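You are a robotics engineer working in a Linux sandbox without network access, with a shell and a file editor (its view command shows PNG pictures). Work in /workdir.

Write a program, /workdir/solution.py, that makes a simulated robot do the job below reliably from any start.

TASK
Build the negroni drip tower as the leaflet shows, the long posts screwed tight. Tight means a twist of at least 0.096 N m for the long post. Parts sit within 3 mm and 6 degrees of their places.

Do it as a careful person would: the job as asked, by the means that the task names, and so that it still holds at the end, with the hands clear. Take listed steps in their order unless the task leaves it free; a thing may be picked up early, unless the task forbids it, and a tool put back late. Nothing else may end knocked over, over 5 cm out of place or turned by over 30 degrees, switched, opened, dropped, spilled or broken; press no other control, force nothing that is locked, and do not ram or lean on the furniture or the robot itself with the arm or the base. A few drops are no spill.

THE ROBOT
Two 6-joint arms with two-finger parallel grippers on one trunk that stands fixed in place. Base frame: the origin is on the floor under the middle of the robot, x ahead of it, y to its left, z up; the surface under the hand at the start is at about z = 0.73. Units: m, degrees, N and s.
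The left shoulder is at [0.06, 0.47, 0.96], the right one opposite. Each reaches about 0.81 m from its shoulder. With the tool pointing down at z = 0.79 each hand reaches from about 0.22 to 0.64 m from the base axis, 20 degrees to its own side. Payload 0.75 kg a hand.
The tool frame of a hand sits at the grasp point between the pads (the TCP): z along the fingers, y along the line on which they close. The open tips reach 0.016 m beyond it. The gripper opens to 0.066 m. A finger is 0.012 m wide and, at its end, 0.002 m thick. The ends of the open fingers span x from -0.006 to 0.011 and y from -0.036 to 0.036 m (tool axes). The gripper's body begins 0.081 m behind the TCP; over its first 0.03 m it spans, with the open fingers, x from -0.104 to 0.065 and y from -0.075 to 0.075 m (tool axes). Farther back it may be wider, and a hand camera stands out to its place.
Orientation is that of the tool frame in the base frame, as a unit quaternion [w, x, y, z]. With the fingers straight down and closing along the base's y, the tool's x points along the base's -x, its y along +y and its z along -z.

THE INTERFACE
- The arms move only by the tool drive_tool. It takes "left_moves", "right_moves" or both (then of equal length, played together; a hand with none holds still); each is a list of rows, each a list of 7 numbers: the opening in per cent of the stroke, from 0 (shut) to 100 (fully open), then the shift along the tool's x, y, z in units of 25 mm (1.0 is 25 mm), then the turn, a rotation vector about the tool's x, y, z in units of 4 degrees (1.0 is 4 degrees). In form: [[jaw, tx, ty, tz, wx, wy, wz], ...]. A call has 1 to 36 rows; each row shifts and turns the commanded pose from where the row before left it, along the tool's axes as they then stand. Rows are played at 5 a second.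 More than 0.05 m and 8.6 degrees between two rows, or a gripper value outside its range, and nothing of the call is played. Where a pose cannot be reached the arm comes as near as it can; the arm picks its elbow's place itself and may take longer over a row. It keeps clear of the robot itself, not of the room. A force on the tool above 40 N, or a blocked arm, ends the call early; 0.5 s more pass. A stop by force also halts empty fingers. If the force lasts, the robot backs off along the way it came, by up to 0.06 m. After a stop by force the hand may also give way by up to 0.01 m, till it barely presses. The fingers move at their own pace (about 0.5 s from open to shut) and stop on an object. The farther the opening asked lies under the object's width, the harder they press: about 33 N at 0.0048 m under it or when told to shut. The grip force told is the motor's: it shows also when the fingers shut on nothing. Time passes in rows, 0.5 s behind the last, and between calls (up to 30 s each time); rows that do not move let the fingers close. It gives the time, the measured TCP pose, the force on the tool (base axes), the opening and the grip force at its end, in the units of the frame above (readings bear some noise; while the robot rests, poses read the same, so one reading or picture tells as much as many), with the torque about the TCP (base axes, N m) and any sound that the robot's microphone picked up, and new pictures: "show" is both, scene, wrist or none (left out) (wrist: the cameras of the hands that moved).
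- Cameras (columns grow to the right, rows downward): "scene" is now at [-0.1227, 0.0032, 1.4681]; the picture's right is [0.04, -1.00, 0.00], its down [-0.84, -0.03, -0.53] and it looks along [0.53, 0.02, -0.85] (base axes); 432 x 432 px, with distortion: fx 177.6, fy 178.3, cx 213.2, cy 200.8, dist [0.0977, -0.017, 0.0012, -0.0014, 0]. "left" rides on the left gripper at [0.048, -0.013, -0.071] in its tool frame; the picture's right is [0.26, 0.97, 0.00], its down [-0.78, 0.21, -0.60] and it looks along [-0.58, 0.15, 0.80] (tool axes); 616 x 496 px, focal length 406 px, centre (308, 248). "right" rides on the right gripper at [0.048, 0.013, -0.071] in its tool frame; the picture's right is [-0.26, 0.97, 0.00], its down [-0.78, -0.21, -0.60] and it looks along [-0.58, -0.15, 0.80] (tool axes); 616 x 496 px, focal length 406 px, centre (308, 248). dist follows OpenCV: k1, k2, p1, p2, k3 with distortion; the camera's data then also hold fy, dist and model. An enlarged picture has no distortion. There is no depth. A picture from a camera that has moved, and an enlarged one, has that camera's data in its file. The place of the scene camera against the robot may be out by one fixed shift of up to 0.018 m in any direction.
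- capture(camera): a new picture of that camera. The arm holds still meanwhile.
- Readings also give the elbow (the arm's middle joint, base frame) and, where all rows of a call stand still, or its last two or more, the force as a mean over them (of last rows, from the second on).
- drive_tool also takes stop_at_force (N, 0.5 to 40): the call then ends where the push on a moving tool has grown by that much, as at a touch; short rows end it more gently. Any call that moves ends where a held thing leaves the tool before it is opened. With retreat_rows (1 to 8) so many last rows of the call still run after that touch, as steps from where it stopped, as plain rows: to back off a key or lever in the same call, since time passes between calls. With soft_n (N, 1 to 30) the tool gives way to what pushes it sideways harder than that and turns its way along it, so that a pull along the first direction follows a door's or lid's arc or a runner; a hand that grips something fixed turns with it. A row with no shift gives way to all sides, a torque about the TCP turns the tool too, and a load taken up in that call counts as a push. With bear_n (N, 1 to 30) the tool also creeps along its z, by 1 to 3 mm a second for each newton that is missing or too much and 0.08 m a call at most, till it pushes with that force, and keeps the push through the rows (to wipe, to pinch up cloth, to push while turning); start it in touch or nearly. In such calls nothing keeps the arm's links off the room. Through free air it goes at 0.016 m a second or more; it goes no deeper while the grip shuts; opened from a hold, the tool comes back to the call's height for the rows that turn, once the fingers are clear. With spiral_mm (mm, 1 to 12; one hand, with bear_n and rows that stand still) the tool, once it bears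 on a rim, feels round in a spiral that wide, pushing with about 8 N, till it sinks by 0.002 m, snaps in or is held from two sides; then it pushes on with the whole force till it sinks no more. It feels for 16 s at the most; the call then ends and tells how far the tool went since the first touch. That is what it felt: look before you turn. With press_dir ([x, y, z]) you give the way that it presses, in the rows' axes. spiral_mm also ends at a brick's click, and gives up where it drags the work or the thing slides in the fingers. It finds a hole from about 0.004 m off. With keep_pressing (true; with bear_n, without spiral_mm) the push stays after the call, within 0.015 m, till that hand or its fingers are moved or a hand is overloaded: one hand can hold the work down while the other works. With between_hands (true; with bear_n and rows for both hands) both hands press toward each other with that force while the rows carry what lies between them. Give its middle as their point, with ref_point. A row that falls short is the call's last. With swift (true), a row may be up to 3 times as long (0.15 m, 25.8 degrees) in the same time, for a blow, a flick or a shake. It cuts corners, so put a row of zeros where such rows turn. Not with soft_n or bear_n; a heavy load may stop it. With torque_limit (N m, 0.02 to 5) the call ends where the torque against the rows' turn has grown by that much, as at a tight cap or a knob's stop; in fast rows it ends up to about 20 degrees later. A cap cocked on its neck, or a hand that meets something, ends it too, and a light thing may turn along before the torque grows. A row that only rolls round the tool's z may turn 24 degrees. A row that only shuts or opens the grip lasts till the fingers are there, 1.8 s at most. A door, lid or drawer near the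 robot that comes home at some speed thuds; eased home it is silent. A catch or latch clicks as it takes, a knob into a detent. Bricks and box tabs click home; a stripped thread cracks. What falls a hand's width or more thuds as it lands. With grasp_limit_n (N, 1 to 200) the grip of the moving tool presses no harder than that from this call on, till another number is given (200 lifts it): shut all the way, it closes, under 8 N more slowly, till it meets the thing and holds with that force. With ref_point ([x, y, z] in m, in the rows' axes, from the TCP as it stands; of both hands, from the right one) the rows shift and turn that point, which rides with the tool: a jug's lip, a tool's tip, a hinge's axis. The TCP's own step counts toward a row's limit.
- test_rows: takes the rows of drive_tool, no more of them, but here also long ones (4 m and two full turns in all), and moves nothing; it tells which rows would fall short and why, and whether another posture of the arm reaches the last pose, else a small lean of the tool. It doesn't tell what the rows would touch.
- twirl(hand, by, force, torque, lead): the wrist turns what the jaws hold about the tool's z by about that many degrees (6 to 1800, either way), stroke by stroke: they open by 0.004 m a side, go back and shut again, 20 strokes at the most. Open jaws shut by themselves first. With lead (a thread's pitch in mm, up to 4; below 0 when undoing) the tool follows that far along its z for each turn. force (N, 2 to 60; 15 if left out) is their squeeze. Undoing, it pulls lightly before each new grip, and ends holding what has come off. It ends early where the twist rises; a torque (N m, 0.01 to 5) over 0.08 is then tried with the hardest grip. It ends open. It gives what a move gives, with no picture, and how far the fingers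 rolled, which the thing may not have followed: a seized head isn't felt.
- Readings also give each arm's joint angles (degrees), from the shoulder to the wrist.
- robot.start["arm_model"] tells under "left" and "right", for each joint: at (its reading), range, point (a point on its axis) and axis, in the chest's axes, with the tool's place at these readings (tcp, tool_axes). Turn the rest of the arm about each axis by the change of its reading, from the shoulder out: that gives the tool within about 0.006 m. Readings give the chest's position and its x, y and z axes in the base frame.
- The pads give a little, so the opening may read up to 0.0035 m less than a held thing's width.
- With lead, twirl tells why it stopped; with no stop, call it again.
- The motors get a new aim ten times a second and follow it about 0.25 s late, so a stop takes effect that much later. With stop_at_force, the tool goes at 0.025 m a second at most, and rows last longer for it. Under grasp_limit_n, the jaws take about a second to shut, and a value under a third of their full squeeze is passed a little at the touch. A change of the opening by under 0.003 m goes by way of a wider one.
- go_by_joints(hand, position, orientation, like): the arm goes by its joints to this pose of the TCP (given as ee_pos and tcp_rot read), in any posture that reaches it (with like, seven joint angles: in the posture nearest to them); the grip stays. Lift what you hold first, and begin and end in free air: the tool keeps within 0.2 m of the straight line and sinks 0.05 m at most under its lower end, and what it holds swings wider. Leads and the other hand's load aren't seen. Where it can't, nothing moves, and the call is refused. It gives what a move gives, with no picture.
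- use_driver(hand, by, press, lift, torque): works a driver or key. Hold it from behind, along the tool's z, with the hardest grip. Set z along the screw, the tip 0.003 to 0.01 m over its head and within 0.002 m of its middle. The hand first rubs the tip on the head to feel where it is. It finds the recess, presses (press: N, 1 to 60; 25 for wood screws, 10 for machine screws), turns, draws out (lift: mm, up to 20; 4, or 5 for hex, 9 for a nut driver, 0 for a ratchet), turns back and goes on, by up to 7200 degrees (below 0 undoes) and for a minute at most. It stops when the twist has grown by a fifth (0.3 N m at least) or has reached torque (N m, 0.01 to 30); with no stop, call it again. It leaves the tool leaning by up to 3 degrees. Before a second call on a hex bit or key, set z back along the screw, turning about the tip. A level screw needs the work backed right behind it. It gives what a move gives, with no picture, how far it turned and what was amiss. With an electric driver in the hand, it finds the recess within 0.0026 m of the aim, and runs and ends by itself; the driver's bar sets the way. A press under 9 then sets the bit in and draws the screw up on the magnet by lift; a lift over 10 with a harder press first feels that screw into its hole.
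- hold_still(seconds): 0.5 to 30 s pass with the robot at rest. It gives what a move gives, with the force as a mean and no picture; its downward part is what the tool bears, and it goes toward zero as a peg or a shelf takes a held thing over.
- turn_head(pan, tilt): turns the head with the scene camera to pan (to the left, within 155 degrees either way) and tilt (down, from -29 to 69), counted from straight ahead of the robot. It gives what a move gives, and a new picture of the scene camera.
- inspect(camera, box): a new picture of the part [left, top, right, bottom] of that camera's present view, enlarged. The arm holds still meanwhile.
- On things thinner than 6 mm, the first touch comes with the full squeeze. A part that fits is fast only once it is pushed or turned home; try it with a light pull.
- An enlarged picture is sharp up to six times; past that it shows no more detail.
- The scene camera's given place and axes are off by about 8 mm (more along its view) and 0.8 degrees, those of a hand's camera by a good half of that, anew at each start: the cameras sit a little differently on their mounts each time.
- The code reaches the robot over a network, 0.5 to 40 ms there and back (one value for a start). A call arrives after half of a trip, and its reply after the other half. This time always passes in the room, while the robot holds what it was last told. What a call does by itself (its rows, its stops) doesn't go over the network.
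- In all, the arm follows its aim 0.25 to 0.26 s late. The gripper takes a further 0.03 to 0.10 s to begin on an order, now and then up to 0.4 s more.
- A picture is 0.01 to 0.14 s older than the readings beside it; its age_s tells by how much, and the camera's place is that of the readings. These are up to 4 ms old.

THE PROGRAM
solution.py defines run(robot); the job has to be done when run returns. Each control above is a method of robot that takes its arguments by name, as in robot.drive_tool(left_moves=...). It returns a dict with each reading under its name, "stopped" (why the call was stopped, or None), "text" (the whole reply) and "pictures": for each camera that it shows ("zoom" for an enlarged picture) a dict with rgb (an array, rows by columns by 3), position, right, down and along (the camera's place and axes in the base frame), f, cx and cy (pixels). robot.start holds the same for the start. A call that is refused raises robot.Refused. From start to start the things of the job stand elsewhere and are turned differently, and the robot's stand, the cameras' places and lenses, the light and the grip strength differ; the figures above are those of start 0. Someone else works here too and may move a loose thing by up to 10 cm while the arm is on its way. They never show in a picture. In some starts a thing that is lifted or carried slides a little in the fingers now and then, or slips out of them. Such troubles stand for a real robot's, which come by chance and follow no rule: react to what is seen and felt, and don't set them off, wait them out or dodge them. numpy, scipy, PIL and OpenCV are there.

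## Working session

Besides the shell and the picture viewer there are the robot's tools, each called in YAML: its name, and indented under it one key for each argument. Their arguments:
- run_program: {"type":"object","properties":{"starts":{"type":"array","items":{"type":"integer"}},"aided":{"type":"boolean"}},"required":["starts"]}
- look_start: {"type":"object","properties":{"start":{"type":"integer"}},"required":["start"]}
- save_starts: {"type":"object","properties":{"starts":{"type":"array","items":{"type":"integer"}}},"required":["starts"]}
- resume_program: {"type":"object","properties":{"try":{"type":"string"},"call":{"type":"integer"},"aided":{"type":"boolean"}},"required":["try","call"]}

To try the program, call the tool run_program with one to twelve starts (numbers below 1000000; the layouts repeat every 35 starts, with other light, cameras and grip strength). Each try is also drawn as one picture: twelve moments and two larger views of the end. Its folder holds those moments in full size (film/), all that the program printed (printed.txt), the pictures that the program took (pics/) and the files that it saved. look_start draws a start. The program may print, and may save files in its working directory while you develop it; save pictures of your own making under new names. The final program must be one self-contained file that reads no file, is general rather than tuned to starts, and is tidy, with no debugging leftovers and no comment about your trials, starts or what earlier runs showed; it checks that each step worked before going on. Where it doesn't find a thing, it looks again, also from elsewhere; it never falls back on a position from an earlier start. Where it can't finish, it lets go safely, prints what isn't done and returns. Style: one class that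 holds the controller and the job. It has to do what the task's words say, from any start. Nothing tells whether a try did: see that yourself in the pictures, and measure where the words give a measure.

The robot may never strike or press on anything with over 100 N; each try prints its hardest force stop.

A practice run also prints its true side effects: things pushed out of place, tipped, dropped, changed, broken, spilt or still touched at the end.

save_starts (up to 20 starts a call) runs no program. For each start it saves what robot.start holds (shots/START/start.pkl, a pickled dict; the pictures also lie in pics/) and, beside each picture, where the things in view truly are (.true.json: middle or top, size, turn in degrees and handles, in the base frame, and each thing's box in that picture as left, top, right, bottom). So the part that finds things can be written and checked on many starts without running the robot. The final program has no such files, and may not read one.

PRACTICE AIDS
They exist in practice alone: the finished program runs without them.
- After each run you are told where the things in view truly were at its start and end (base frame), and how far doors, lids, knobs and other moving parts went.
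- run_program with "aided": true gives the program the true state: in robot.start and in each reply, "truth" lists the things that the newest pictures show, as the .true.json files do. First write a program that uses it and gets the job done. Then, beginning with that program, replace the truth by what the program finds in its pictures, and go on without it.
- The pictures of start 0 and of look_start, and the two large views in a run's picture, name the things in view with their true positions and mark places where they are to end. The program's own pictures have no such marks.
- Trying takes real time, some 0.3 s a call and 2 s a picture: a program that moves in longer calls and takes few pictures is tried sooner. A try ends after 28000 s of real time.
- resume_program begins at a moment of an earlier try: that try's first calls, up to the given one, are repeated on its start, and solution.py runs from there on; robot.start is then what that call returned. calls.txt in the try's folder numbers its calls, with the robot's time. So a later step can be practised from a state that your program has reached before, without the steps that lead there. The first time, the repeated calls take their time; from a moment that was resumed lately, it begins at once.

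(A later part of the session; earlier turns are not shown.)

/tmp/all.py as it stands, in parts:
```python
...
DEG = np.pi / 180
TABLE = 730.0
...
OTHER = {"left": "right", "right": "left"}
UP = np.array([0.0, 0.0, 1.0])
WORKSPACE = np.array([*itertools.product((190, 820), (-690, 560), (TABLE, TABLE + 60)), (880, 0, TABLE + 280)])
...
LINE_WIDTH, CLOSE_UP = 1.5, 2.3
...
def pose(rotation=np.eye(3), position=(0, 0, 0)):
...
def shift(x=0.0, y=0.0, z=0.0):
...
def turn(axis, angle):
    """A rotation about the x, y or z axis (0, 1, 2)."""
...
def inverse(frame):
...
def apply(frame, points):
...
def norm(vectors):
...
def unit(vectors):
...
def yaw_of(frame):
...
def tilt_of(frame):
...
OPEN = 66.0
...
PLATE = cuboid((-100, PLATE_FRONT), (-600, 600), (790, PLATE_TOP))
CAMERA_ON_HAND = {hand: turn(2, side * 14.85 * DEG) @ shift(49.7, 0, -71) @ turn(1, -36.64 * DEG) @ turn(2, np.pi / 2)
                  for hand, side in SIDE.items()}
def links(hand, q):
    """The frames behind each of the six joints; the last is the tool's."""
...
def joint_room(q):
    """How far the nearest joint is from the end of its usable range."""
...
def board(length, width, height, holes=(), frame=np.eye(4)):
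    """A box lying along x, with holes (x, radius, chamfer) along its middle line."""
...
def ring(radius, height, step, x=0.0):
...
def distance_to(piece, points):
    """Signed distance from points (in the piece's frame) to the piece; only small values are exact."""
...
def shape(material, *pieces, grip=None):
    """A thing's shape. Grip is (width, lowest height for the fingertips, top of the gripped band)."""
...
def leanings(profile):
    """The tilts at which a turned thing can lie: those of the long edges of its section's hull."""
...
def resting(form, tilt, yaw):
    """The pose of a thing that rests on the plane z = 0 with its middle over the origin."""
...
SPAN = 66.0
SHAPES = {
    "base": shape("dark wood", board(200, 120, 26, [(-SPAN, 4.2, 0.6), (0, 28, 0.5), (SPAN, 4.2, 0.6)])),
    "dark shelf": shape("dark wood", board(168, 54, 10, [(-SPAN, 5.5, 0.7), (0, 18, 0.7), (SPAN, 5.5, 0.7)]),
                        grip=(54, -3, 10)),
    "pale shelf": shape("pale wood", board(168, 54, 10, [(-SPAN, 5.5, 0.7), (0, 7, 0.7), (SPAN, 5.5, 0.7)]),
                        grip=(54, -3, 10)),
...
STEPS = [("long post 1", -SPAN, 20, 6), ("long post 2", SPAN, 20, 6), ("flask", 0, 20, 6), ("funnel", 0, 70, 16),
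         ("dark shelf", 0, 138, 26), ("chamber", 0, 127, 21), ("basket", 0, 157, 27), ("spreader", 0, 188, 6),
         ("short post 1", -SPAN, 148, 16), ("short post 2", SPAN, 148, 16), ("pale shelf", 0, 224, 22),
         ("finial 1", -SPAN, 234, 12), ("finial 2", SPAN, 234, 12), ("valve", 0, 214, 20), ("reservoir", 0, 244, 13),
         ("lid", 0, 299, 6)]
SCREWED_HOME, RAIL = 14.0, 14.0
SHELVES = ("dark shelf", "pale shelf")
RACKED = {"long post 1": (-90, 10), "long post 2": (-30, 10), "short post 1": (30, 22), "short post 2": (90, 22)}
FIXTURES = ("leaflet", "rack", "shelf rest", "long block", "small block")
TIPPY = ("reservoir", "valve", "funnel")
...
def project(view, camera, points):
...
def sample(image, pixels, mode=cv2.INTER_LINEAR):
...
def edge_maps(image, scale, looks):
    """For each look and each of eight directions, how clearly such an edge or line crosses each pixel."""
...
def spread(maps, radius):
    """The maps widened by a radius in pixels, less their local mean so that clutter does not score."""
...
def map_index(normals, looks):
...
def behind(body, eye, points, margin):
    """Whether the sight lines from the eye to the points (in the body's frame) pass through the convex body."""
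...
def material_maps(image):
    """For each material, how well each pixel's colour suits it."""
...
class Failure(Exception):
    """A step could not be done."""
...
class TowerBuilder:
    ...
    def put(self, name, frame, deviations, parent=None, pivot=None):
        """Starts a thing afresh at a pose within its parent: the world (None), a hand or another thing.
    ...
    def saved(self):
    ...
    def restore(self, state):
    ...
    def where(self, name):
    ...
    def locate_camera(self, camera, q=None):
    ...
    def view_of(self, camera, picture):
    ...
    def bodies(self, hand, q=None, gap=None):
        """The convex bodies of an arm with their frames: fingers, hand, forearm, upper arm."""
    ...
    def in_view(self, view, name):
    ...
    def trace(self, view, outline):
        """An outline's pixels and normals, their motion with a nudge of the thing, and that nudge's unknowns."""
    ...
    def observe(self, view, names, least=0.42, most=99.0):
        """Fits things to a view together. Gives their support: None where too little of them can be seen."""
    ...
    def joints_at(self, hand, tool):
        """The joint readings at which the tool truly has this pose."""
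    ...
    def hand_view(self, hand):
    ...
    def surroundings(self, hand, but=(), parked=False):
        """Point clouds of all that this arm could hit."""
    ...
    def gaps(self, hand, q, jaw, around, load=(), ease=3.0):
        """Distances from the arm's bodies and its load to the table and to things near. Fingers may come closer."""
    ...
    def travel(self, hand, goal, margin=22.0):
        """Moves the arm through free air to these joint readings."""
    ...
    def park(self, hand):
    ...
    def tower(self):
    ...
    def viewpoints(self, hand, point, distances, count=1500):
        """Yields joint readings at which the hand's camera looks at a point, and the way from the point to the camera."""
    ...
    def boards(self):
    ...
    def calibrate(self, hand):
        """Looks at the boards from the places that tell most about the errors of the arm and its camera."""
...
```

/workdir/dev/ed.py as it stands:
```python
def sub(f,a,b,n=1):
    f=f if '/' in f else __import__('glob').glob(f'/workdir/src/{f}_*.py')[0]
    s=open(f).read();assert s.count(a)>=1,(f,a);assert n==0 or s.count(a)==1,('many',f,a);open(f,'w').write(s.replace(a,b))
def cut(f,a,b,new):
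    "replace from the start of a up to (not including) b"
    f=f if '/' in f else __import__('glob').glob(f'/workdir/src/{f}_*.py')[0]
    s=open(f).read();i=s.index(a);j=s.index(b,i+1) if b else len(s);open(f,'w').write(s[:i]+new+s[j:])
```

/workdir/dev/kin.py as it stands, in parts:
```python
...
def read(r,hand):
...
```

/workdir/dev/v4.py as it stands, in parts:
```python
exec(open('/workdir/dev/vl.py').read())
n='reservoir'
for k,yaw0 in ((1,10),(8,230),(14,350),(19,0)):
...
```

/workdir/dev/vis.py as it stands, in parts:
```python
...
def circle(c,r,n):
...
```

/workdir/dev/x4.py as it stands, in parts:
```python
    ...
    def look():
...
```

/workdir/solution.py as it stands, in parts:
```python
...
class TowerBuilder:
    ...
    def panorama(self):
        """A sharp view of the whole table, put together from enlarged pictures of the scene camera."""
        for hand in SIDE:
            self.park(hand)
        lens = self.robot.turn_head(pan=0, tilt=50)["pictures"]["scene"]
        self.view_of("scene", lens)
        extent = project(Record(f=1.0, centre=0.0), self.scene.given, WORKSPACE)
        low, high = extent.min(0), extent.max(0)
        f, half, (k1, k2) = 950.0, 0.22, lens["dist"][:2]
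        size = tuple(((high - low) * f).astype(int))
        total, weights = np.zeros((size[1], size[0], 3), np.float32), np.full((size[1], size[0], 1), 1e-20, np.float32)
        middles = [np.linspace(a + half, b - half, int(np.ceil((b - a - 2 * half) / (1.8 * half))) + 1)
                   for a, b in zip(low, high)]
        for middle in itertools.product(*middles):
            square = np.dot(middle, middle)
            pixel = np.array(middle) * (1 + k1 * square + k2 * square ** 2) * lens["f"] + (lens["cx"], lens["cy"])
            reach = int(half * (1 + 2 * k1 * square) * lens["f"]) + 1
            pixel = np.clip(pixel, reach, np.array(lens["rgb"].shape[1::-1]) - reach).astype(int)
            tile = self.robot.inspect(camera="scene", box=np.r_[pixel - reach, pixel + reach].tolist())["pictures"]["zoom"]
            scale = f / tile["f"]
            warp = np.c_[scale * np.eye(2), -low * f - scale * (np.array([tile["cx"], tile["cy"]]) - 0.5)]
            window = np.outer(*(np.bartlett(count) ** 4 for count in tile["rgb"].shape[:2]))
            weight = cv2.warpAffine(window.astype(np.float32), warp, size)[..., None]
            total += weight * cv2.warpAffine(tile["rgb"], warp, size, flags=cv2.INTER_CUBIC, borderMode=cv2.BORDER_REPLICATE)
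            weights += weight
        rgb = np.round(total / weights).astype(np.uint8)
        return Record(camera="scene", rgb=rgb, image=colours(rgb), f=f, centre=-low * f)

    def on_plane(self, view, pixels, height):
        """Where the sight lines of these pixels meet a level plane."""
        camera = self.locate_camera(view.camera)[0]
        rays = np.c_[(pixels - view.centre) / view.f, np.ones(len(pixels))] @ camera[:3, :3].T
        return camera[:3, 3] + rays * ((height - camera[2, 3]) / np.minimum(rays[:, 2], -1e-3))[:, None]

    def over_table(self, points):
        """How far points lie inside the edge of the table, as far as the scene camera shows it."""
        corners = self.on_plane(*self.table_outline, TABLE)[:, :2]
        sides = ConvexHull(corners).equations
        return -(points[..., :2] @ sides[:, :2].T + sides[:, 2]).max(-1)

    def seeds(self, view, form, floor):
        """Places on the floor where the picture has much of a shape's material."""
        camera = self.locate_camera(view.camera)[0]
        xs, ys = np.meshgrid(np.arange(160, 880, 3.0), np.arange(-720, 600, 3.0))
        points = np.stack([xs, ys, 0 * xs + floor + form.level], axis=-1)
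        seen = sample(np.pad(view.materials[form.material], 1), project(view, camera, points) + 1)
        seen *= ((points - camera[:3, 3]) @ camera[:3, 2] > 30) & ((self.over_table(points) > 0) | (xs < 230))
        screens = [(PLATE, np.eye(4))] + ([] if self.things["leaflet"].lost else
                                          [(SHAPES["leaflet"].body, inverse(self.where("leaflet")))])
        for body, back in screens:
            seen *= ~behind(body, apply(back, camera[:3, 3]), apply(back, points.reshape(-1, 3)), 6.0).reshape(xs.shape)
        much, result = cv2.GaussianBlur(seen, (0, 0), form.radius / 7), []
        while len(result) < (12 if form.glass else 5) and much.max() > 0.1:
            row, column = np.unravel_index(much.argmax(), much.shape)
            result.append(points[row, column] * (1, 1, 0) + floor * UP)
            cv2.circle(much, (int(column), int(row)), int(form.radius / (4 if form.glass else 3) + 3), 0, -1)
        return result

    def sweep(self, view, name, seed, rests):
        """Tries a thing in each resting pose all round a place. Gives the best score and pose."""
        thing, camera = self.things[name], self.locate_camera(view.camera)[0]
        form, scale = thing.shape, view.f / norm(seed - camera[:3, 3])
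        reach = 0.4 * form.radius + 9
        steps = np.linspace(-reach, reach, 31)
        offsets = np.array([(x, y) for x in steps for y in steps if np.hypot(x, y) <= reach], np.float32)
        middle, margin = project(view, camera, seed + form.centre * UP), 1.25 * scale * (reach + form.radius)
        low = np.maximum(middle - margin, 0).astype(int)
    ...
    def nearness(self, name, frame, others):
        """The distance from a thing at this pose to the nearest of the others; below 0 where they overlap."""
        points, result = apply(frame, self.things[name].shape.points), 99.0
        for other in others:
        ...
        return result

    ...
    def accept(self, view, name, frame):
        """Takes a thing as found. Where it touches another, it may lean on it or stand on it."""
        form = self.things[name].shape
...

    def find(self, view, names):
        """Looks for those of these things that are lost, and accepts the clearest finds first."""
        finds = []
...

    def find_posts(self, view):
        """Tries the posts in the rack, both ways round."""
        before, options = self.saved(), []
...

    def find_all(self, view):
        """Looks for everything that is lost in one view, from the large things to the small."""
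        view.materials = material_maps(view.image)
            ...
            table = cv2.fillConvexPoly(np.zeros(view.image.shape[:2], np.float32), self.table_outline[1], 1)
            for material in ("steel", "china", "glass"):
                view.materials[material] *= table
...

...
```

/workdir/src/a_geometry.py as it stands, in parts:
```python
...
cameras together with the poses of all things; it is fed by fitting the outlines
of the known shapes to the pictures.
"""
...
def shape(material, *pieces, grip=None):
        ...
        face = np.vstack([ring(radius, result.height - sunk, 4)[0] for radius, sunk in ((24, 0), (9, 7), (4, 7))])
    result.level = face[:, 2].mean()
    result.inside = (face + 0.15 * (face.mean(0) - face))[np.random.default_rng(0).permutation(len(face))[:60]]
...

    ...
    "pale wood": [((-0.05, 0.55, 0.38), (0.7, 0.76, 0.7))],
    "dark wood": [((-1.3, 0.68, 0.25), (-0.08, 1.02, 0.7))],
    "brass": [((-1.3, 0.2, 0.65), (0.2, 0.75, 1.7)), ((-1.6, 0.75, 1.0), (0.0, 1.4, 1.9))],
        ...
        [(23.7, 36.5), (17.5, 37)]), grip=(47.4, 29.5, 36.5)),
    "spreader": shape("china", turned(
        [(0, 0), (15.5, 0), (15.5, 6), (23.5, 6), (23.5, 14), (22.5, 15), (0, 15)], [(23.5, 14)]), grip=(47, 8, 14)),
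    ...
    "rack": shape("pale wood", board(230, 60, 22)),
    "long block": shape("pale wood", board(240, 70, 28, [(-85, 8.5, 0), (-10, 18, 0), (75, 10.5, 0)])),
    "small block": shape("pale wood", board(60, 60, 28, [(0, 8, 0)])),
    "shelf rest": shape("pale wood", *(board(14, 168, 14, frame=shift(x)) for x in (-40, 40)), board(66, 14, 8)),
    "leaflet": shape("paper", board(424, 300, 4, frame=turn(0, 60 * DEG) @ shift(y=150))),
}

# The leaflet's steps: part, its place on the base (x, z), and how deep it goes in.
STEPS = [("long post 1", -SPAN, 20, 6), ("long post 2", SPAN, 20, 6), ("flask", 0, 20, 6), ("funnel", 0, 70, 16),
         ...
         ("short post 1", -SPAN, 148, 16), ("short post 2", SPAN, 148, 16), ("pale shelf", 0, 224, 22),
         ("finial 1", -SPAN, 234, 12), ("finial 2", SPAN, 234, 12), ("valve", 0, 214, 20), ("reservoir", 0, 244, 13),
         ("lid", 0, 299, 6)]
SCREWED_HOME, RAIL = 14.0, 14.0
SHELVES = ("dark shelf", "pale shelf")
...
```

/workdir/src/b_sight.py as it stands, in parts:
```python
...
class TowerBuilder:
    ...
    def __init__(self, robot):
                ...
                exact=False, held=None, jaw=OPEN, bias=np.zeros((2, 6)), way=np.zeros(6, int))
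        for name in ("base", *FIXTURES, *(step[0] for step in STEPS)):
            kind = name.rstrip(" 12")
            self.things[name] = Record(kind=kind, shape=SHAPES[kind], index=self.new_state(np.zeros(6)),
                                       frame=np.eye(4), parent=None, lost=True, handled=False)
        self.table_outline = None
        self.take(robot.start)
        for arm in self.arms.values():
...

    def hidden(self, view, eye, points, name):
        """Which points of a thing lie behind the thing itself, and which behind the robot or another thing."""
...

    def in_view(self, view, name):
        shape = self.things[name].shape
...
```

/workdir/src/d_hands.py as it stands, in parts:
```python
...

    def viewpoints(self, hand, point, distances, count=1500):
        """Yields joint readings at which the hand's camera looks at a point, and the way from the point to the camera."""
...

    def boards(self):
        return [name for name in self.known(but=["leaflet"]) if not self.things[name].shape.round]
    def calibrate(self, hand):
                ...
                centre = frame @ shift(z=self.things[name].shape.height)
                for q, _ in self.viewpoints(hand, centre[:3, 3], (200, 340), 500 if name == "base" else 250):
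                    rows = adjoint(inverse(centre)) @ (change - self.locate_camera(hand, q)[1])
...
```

View /tmp/b.png

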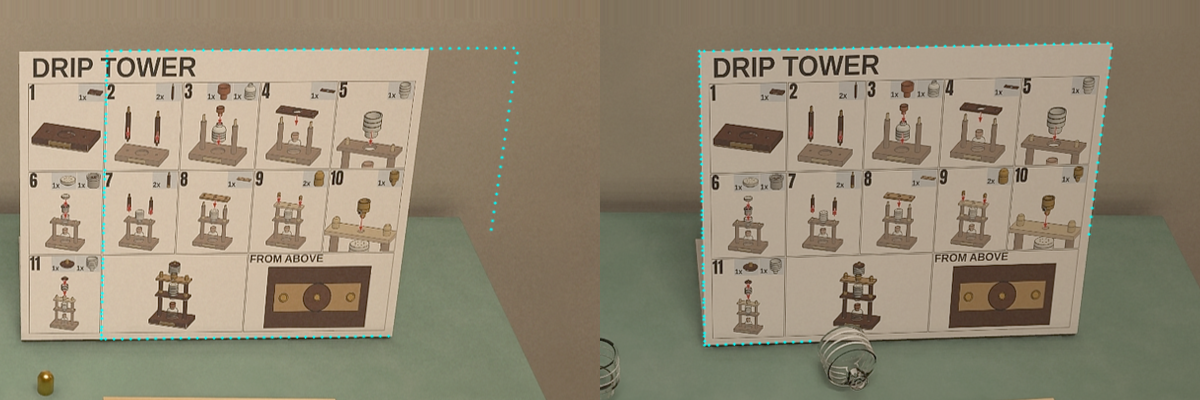

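```bash
cd /workdir && python3 - <<'EOF'
exec(open('/workdir/dev/ed.py').read())
sub('a','''    result.level = face''','''    if material == "paper":
        face = face[face[:, 2] < 60]
    result.level = face''')
sub('a','board(424, 300, 4, frame=turn(0, 60 * DEG) @ shift(y=150))','board(424, 304, 4, frame=turn(0, 60 * DEG) @ shift(y=152))')
sub('e','for material in ("steel", "china", "glass"):','for material in ("paper", "steel", "china", "glass"):')
cut('a','# The leaflet\'s steps','SCREWED_HOME, RAIL','''# The leaflet's steps: each part with its seat on the base (x, z), and how deep it goes in.
SEATS = {"long post 1": (-SPAN, 20, 6), "long post 2": (SPAN, 20, 6), "flask": (0, 20, 6), "funnel": (0, 70, 16),
         "dark shelf": (0, 138, 26), "chamber": (0, 127, 21), "basket": (0, 157, 27), "spreader": (0, 188, 6),
         "short post 1": (-SPAN, 148, 16), "short post 2": (SPAN, 148, 16), "pale shelf": (0, 224, 22),
         "finial 1": (-SPAN, 234, 12), "finial 2": (SPAN, 234, 12), "valve": (0, 214, 20), "reservoir": (0, 244, 13),
         "lid": (0, 299, 6)}
''')
sub('a','SCREWED_HOME, RAIL = 14.0, 14.0','SCREWED_HOME, RAIL, RECESS = 14.0, 14.0, 20.0')
sub('b','*(step[0] for step in STEPS)):','*SEATS):')
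sub('b','frame=np.eye(4), parent=None, lost=True, handled=False)','frame=np.eye(4), parent=None, lost=True, hints=[], tight=False)')
sub('b','''        self.table_outline = None
''','''        self.table_outline = self.site = None
''')
# occlusion by things, split off
cut('b','    def hidden(self','    def in_view','''    def screened(self, eye, points, name):
        """Which points of a thing lie behind the thing itself, and which behind other things."""
        by_itself, by_others = np.zeros(len(points), bool), behind(PLATE, eye, points, 3.0)
        rays = unit(eye - points)
        for other, thing in self.things.items():
            if thing.shape.glass or thing.lost and other != name:
                continue
            frame, result = self.where(other), by_itself if other == name else by_others
            offset = apply(frame, thing.shape.centre) - points
            nearest = (offset * rays).sum(1)
            radius = thing.shape.radius + 1
            close = ~result & (nearest > -radius) & (norm(offset - nearest[:, None] * rays) < radius)
            if close.any():
                first = np.maximum(nearest[close] - radius, 0.9 if other == name else 3.0)
                depths = first[:, None] + np.linspace(0, 1, 56) ** 1.3 * (nearest[close] + radius - first)[:, None]
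                probes = points[close, None] + depths[..., None] * rays[close, None]
                for piece in thing.shape.pieces:
                    inside = distance_to(piece, apply(inverse(frame @ piece.frame), probes)).min(1)
                    result[close] |= inside < (-0.4 if other == name else 0.4)
        return by_itself, by_others

    def hidden(self, view, eye, points, name):
        """The same, with the arms among the other things."""
        by_itself, by_others = self.screened(eye, points, name)
        for hand in SIDE:
            own = hand == view.camera
            for body, frame in self.bodies(hand)[:2 if own else None]:
                back = inverse(frame)
                by_others |= behind(body, apply(back, eye), apply(back, points), 1.0 if own else 3.0)
        return by_itself, by_others

''')
cut('d','    def viewpoints(self','    def boards(self)','''    def viewpoints(self, hand, point, distances, count):
        """Yields joint readings at which the hand's camera looks at a point, with the camera's place."""
        bearing = np.arctan2(point[1] + 470 * SIDE[hand], point[0] - 60)
        for sideways, outward, roll in self.random.normal((0, -10, 0), (22, 25, 75), (count, 3)) * DEG:
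            aim = turn(2, bearing) @ turn(0, sideways) @ turn(1, np.pi - outward) @ turn(2, roll) @ CAMERA_ON_HAND[hand]
            camera = pose(aim[:3, :3], point) @ turn(0, 9 * DEG) @ shift(z=-self.random.uniform(*distances)) @ turn(0, -9 * DEG)
            q = self.joints_at(hand, camera @ inverse(CAMERA_ON_HAND[hand]))
            if joint_room(q) > 4 * DEG and abs(q[3]) < 70 * DEG and unit(camera[:3, 3] - point)[2] > 0.45:
                yield q, camera[:3, 3]

    def visit(self, options, margin):
        """Goes to the best free one of the options (merit, hand, joint readings) and gives the view from there."""
        around = {hand: self.surroundings(hand, parked=True) for hand in SIDE}
        for _, hand, q in sorted(options, key=lambda option: -option[0]):
            if self.gaps(hand, q, OPEN, around[hand]).min() > margin + 10 and links(hand, q)[-1][0, 3] > 170:
                self.park(OTHER[hand])
                self.arms[hand].jaw = OPEN
                self.travel(hand, q, margin)
                return self.hand_view(hand)
        raise Failure("there is no free place to look from")

    def look_at(self, points, merit, name=None, distances=(185, 240)):
        """A close view of some points of a thing. The merit rates the direction from them to the camera."""
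        centre = points.mean(0)
        options = [(merit(unit(eye - centre)) - np.abs(q - self.arms[hand].q).max() / 15, hand, q, eye)
                   for hand in SIDE for q, eye in self.viewpoints(hand, centre, distances, 900)]
        options = sorted(options, key=lambda option: -option[0])[:150]
        view = self.visit([(rating - 2 * self.screened(eye, points, name)[1].mean(), hand, q)
                           for rating, hand, q, eye in options], 28)
        self.observe(view, self.boards(), least=0.6)
        return view

''')
sub('d','(200, 340), 500 if name == "base" else 250)','(200, 340), 300 if name == "base" else 120)')
EOF
cat > src/e_survey.py <<'EOF'

    # ------------------------------------------------------------ finding things

    def panorama(self):
        """A sharp view of the whole table, put together from enlarged pictures of the scene camera."""
        for hand in SIDE:
            self.park(hand)
        lens = self.robot.turn_head(pan=0, tilt=50)["pictures"]["scene"]
        self.view_of("scene", lens)
        extent = project(Record(f=1.0, centre=0.0), self.scene.given, WORKSPACE)
        low, high = extent.min(0), extent.max(0)
        f, half, (k1, k2) = 950.0, 0.22, lens["dist"][:2]
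        size = tuple(((high - low) * f).astype(int))
        total, weights = np.zeros((size[1], size[0], 3), np.float32), np.full((size[1], size[0], 1), 1e-20, np.float32)
        middles = [np.linspace(a + half, b - half, int(np.ceil((b - a - 2 * half) / (1.8 * half))) + 1)
                   for a, b in zip(low, high)]
        for middle in itertools.product(*middles):
            square = np.dot(middle, middle)
            pixel = np.array(middle) * (1 + k1 * square + k2 * square ** 2) * lens["f"] + (lens["cx"], lens["cy"])
            reach = int(half * (1 + 2 * k1 * square) * lens["f"]) + 1
            pixel = np.clip(pixel, reach, np.array(lens["rgb"].shape[1::-1]) - reach).astype(int)
            tile = self.robot.inspect(camera="scene", box=np.r_[pixel - reach, pixel + reach].tolist())["pictures"]["zoom"]
            scale = f / tile["f"]
            warp = np.c_[scale * np.eye(2), -low * f - scale * (np.array([tile["cx"], tile["cy"]]) - 0.5)]
            window = np.outer(*(np.bartlett(count) ** 4 for count in tile["rgb"].shape[:2]))
            weight = cv2.warpAffine(window.astype(np.float32), warp, size)[..., None]
            total += weight * cv2.warpAffine(tile["rgb"], warp, size, flags=cv2.INTER_CUBIC, borderMode=cv2.BORDER_REPLICATE)
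            weights += weight
        rgb = np.round(total / weights).astype(np.uint8)
        return Record(camera="scene", rgb=rgb, image=colours(rgb), f=f, centre=-low * f)

    def on_plane(self, view, pixels, height):
        """Where the sight lines of these pixels meet a level plane."""
        camera = self.locate_camera(view.camera)[0]
        rays = np.c_[(pixels - view.centre) / view.f, np.ones(len(pixels))] @ camera[:3, :3].T
        return camera[:3, 3] + rays * ((height - camera[2, 3]) / np.minimum(rays[:, 2], -1e-3))[:, None]

    def over_table(self, points):
        """How far points lie inside the edge of the table, as far as the scene camera shows it."""
        corners = self.on_plane(*self.table_outline, TABLE)[:, :2]
        sides = ConvexHull(corners).equations
        return -(points[..., :2] @ sides[:, :2].T + sides[:, 2]).max(-1)

    def sort_colours(self, view):
        """Gives a view its material maps, less what the known things explain."""
        view.materials = material_maps(view.image)
        if view.camera == "scene":
            contours = cv2.findContours(cv2.erode((view.materials["table"] > 0.9).astype(np.uint8), np.ones((5, 5))),
                                        cv2.RETR_EXTERNAL, cv2.CHAIN_APPROX_SIMPLE)[0]
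            large = np.vstack([contour for contour in contours if cv2.contourArea(contour) > 5000])
            self.table_outline = view, cv2.approxPolyDP(cv2.convexHull(large), 2, True)[:, 0]
            table = cv2.fillConvexPoly(np.zeros(view.image.shape[:2], np.float32), self.table_outline[1], 1)
            for material in ("paper", "steel", "china", "glass"):
                view.materials[material] *= table
        view.unexplained = {material: suited.copy() for material, suited in view.materials.items()}
        for name in self.known(but=["shelf rest"]):
            if self.in_view(view, name):
                self.explain(view, name)

    def explain(self, view, name):
        """Wipes a found thing out of the maps, so that no search starts within it."""
        form = self.things[name].shape
        pixels = project(view, self.locate_camera(view.camera)[0], apply(self.where(name), form.body.points))
        outline = cv2.convexHull(np.clip(pixels, -9999, 9999).astype(np.int32))
        region = cv2.dilate(cv2.fillConvexPoly(np.zeros(view.image.shape[:2], np.uint8), outline, 1), np.ones((5, 5))) > 0
        its_own = region & (cv2.dilate(view.materials[form.material], np.ones((3, 3))) > 0.5)
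        for material, suited in view.unexplained.items():
            if material == form.material or {material, form.material} <= {"dark wood", "copper", "brass", "steel"}:
                suited[region] = 0
            elif "glass" not in (material, form.material):
                suited[its_own] = 0

    def seeds(self, view, form, floor):
        """Places on the floor where the picture has much of a shape's material."""
        camera = self.locate_camera(view.camera)[0]
        xs, ys = np.meshgrid(np.arange(160, 880, 3.0), np.arange(-720, 600, 3.0))
        points = np.stack([xs, ys, 0 * xs + floor + form.level], axis=-1)
        seen = sample(np.pad(view.unexplained[form.material], 1), project(view, camera, points) + 1)
        seen *= ((points - camera[:3, 3]) @ camera[:3, 2] > 30) & ((self.over_table(points) > 0) | (xs < 230))
        screens = [(PLATE, np.eye(4))] + ([] if self.things["leaflet"].lost else
                                          [(SHAPES["leaflet"].body, inverse(self.where("leaflet")))])
        for body, back in screens:
            seen *= ~behind(body, apply(back, camera[:3, 3]), apply(back, points.reshape(-1, 3)), 6.0).reshape(xs.shape)
        much, result = cv2.GaussianBlur(seen, (0, 0), min(form.radius / 7, 20)), []
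        while len(result) < (12 if form.glass else 5) and much.max() > 0.1:
            row, column = np.unravel_index(much.argmax(), much.shape)
            result.append(points[row, column] * (1, 1, 0) + floor * UP)
            cv2.circle(much, (int(column), int(row)), int(form.radius / (4 if form.glass else 3) + 3), 0, -1)
        return result

    def sweep(self, view, name, seed, rests, colours):
        """Tries a thing in each resting pose all round a place. Gives the best score and pose."""
        thing, camera = self.things[name], self.locate_camera(view.camera)[0]
        form, scale = thing.shape, view.f / norm(seed - camera[:3, 3])
        reach = 0.4 * form.radius + 9
        steps = np.linspace(-reach, reach, 31)
        offsets = np.array([(x, y) for x in steps for y in steps if np.hypot(x, y) <= reach], np.float32)
        middle, margin = project(view, camera, seed + form.centre * UP), 1.35 * scale * (reach + form.radius)
        low = np.maximum(middle - margin, 0).astype(int)
        high = np.minimum(middle + margin, view.image.shape[1::-1]).astype(int)
        if (high - low).min() < 12:
            return 0.0, None
        crop = np.s_[low[1]:high[1], low[0]:high[0]]
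        maps = edge_maps(view.image[crop], min(scale, CLOSE_UP), 3 if form.glass else 1)
        field = np.pad(spread(maps, max(1.0, 0.9 * scale * (steps[1] - steps[0]))), ((0, 0), (1, 1), (1, 1)))
        material = np.pad(colours[form.material][crop], 1)

        def pixels_of(points):
            pixels = [project(view, camera, points + step) for step in (0, (1, 0, 0), (0, 1, 0))]
            at = pixels[0] - low + 1.5 + np.tensordot(offsets, np.array(pixels[1:]) - pixels[0], 1)
            at = np.clip(at, 0, high - low + 1).astype(int)
            return at[..., 1], at[..., 0]

        best = 0.0, None
        for rest in rests:
            thing.frame = shift(*seed) @ rest
            colour = np.ones(1) if form.glass else material[pixels_of(apply(thing.frame, form.inside))].mean(1)
            outline = self.outline(view, name, occlusion=form.round) if colour.max() > 0.3 else None
            if outline and len(outline.points) >= (60 if form.glass else 15):
                planes = map_index(self.trace(view, outline).normals, outline.looks)
                edges = field[(planes, *pixels_of(apply(thing.frame, outline.points)))].mean(1)
                scores = 2 * edges * (0.6 + 0.4 * outline.share) * np.minimum(colour / 0.7, 1)
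                if scores.max() > best[0]:
                    best = scores.max(), shift(*offsets[scores.argmax()]) @ thing.frame
        return best

    def nearness(self, name, frame, others):
        """The distance from a thing at this pose to the nearest of the others; below 0 where they overlap."""
        points, result = apply(frame, self.things[name].shape.points), 99.0
        for other in others:
            body, local = self.things[other].shape.body, apply(inverse(self.where(other)), points)
            result = min(result, (local @ body.planes[:, :3].T + body.planes[:, 3]).max(1).min())
        return result

    def known(self, but=()):
        return [name for name, thing in self.things.items() if not thing.lost and name not in but]

    def lose(self, name):
        """Takes a thing as lost. Where it last rested is the first place to look."""
        thing = self.things[name]
        if thing.parent not in SIDE:
            thing.hints = [self.where(name), *thing.hints[:2]]
        self.put(name, self.where(name), np.zeros(6))
        thing.lost = True

    def accept(self, view, name, frame):
        """Takes a thing as found. Where it touches another, it may lean on it or stand on it."""
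        form = self.things[name].shape
        propped = form.round and self.nearness(name, frame, self.known()) < 3
        lying = 10 * DEG < tilt_of(frame) < 170 * DEG
        lean = (5 if propped or lying else 0.2) * DEG
        spin = 8 * DEG if lying or not form.round or name == "valve" else 0
        self.put(name, frame, [lean, lean, spin, 30, 30, 9 if propped else 2 if lying else 0.2])
        self.observe(view, [name], least=0, most=2.5 + form.radius / 40)
        if name in ("chamber", "reservoir") and lying:
            self.tell_ends(view, name)
        self.explain(view, name)

    def tell_ends(self, view, name):
        """Turns a lying glass end for end where need be: from the side, its shoulder is darker than its mouth."""
        frame, camera = self.where(name), self.locate_camera(view.camera)[0]
        mouth, shoulder = self.things[name].shape.pieces[0].rims[:2]
        eye = apply(inverse(frame), camera[:3, 3]) - UP * (mouth[1] + shoulder[1]) / 2

        def darkness(radius, height, _):
            points = ring(radius, height, 2)[0]
            points = points[points @ unit(eye * (1, 1, 0)) > 10] + np.arange(-5, 5.1, 0.5)[:, None, None] * UP
            across = sample(view.image[..., 0], project(view, camera, apply(frame, points)))
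            return np.median(np.median(across, axis=0) - across.min(0))

        if view.camera in SIDE and abs(unit(eye)[2]) < 0.26 and darkness(*mouth) > 1.3 * darkness(*shoulder):
            self.put(name, frame @ shift(z=mouth[1] + shoulder[1]) @ turn(0, np.pi), [2 * DEG] * 3 + [2] * 3)
            self.observe(view, [name], least=0)

    def candidates(self, view, name, wanted, nearby):
        """Scores and poses for a lost thing: where it was last, and anywhere else in the view or only nearby."""
        thing, form = self.things[name], self.things[name].shape
        yaws = {"leaflet": range(-126, -54, 3), "long block": range(0, 360, 3), "valve": range(0, 360, 10)}.get(
            name, [0] if form.round else range(0, 180, 3))
        finds, seeds = [], []
        for hint in thing.hints[:1 if nearby else None]:
            seeds.append(apply(hint, form.centre) * (1, 1, 0) + TABLE * UP)
            foot = seeds[-1] * (1, 1, 0) + UP * apply(hint, form.points)[:, 2].min()
            spins = yaws if form.round else range(-12, 13, 3)
            finds.append(self.sweep(view, name, foot, [shift(*-foot) @ hint @ turn(2, spin * DEG) for spin in spins],
                                    view.materials))
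        colours = view.materials if nearby else view.unexplained
        for floor in [] if nearby else [TABLE, TABLE + RAIL] if name in SHELVES else [TABLE]:
            seeds += self.seeds(view, form, floor)
        finds += [self.sweep(view, name, seed, [resting(form, 0, yaw * DEG) for yaw in yaws], colours) for seed in seeds]
        if form.round and (nearby or sum(score > 0.75 for score, _ in finds) < wanted):
            rests = [resting(form, tilt, yaw * DEG) for tilt in leanings(form.pieces[0].profile)
                     for yaw in range(0, 360, 12 if tilt < 3 else 360)]
            finds += [self.sweep(view, name, seed, rests, colours) for seed in seeds]
        least = 0.38 if view.camera in SIDE or not form.glass else 0.27
        return [(score * (1 if tilt_of(frame) < 0.2 else 0.85 if name in TIPPY else 0.55), form, frame)
                for score, frame in finds if score > least]

    def find(self, view, names, nearby=False):
        """Looks for those of these things that are lost, and accepts the clearest finds first."""
        lost, finds = [name for name in names if self.things[name].lost], []
        for name in lost:
            twins = [other for other in lost if self.things[other].kind == self.things[name].kind]
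            if name == twins[0] or self.things[name].hints:
                finds += self.candidates(view, name, len(twins), nearby)
        for score, form, frame in sorted(finds, key=lambda entry: -entry[0]):
            name = next((name for name in lost if self.things[name].lost and self.things[name].shape is form), None)
            if name and self.nearness(name, frame, self.known(but=[*FIXTURES, *self.tower()] if form.round else names[:0])) > -7:
                self.accept(view, name, frame)
                self.things[name].score = score

    def find_posts(self, view):
        """Tries the posts in the rack, both ways round."""
        before, options = self.saved(), []
        for way in (1, -1):
            self.restore(before)
            for name, (x, z) in RACKED.items():
                self.put(name, self.where("rack") @ shift(way * x, 0, z), [0.3 * DEG, 0.3 * DEG, 0, 2, 2, 0.2])
            support = {name: self.observe(view, [name], least=0.6)[name] or 0.0 for name in RACKED}
            options.append((sum(support.values()), support, self.saved()))
        _, support, state = max(options, key=lambda option: option[0])
        self.restore(state)
        for name in RACKED:
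            if support[name] < 0.6:
                self.lose(name)
            else:
                self.explain(view, name)

    def find_all(self, view):
        """Looks for everything that is lost in one view, from the large things to the small."""
        unracked = self.things["rack"].lost
        self.find(view, ["leaflet"])
        self.find(view, ["base", *SHELVES, "rack", "long block"])
        if unracked and not self.things["rack"].lost:
            self.find_posts(view)
        for names in (["small block"], [*RACKED], ["spreader", "basket", "lid", "funnel", "valve", "finial 1", "finial 2"],
                      ["flask", "chamber", "reservoir"]):
            self.find(view, names)
        if self.things["shelf rest"].lost and not any(self.things[name].lost for name in SHELVES):
            dark, pale = (self.where(name) for name in SHELVES)
            middle = (dark[:3, 3] + pale[:3, 3]) / 2 - RAIL * UP
            self.put("shelf rest", pose(dark[:3, :3], middle), [0, 0, 2 * DEG, 8, 8, 0.2])
            self.observe(view, ["shelf rest"], most=4)

    def examine(self, name):
        """Finds a loose part afresh from close by, till two views agree on its pose. Else it is lost again."""
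        thing, form, last_way = self.things[name], self.things[name].shape, -UP
        for _ in range(4):
            before = self.where(name)
            lying = tilt_of(before) > 70 * DEG
            best_angle = np.pi / 2 if lying else (40 if form.glass else 20 if name == "valve" else 30) * DEG

            def merit(way):
                return 0.3 * way[2] - abs(np.arccos(way @ before[:3, 2]) - best_angle) - max(0, 0.35 - norm(way - last_way))

            view = self.look_at(apply(before, form.inside[:12]), merit, name)
            last_way = unit(self.locate_camera(view.camera)[0][:3, 3] - before[:3, 3])
            self.lose(name)
            self.sort_colours(view)
            self.find(view, [name], nearby=True)
            if thing.lost:
                return
            change = inverse(before) @ self.where(name)
            knob_stays = name != "valve" or abs(yaw_of(change)) < 12 * DEG
            if norm(apply(change, form.centre) - form.centre) < 5 and tilt_of(change) < 8 * DEG and knob_stays:
                return

    def find_label(self):
        """Turns the base's frame so that the brass label is on its -y side."""
        contrast = {}
        for side in (-1, 1):
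            points = apply(self.where("base"), [(x, 60 * side, z) for x in range(-60, 61, 3) for z in (10, 13, 16)])
            way = self.where("base")[:3, :3] @ unit(np.array([0, side, 1.0]))
            view = self.look_at(points, lambda toward: -norm(toward - way), "base")
            camera, along = self.locate_camera(view.camera)[0], np.abs(np.repeat(range(-60, 61, 3), 3))
            seen = ~np.any(self.hidden(view, camera[:3, 3], points, "base"), axis=0)
            yellow = sample(view.image[..., 2] - view.image[..., 1], project(view, camera, points)[None])[0]
            middle, ends = yellow[seen & (along <= 30)], yellow[seen & (along > 41)]
            contrast[side] = np.median(middle) - np.median(ends) if min(len(middle), len(ends)) > 8 else 0.22
            if contrast[side] > 0.35:
                break
        if max(contrast, key=contrast.get) == 1:
            self.put("base", self.where("base") @ turn(2, np.pi), [0.1 * DEG, 0.1 * DEG, 0.3 * DEG, 0.5, 0.5, 0.2])

    def missing(self):
        return [name for name in ("base", *SEATS) if self.things[name].lost]

    def scan(self):
        """Searches the table with the hands' cameras, first where the lost things were last."""
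        places = [np.array([x, y, TABLE]) for x in (250, 450, 620) for y in range(-510, 400, 170)]
        hints = [hint[:3, 3] for name in self.missing() for hint in self.things[name].hints[:1]]
        for place in sorted(places, key=lambda place: min([norm(place - hint) for hint in hints], default=place[0])):
            lost = self.missing()
            if not lost:
                return
            view = self.look_at(place[None] + 30 * UP, lambda way: -abs(way[2] - 0.87), distances=(270, 320))
            self.sort_colours(view)
            self.find_all(view)
            self.examine_all(lost)

    def examine_all(self, names):
        for name in sorted(names, key=lambda name: self.where(name)[1, 3]):
            thing = self.things[name]
            racked = name in RACKED and tilt_of(self.where(name)) < 3 * DEG and self.nearness(name, self.where(name), ["rack"]) < 3
            if not thing.lost and thing.shape.round and not racked:
                self.examine(name)

    def survey(self):
        """Checks that all loose things are where they were, and finds those that are not."""
        view, first = self.panorama(), self.things["base"].lost and not self.things["base"].hints
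        for name in self.known(but=FIXTURES):
            if self.things[name].parent is None and self.outline(view, name).share > 0.6:
                if (self.observe(view, [name], least=0.9)[name] or 0.0) < (0.2 if self.things[name].shape.glass else 0.4):
                    self.lose(name)
        lost = self.missing()
        self.sort_colours(view)
        self.find_all(view)
        if self.things["base"].lost:
            raise Failure("the base is not to be seen")
        if first:
            for hand in SIDE:
                self.calibrate(hand)
        self.examine_all(lost)
        if self.missing():
            lost = self.missing()
            for name in lost:
                self.things[name].hints = self.things[name].hints[2:]
            self.find_all(view)
            self.examine_all(lost)
            self.scan()
        if self.missing():
            raise Failure("not found: " + ", ".join(self.missing()))
EOF
```

```text
(no output)
```

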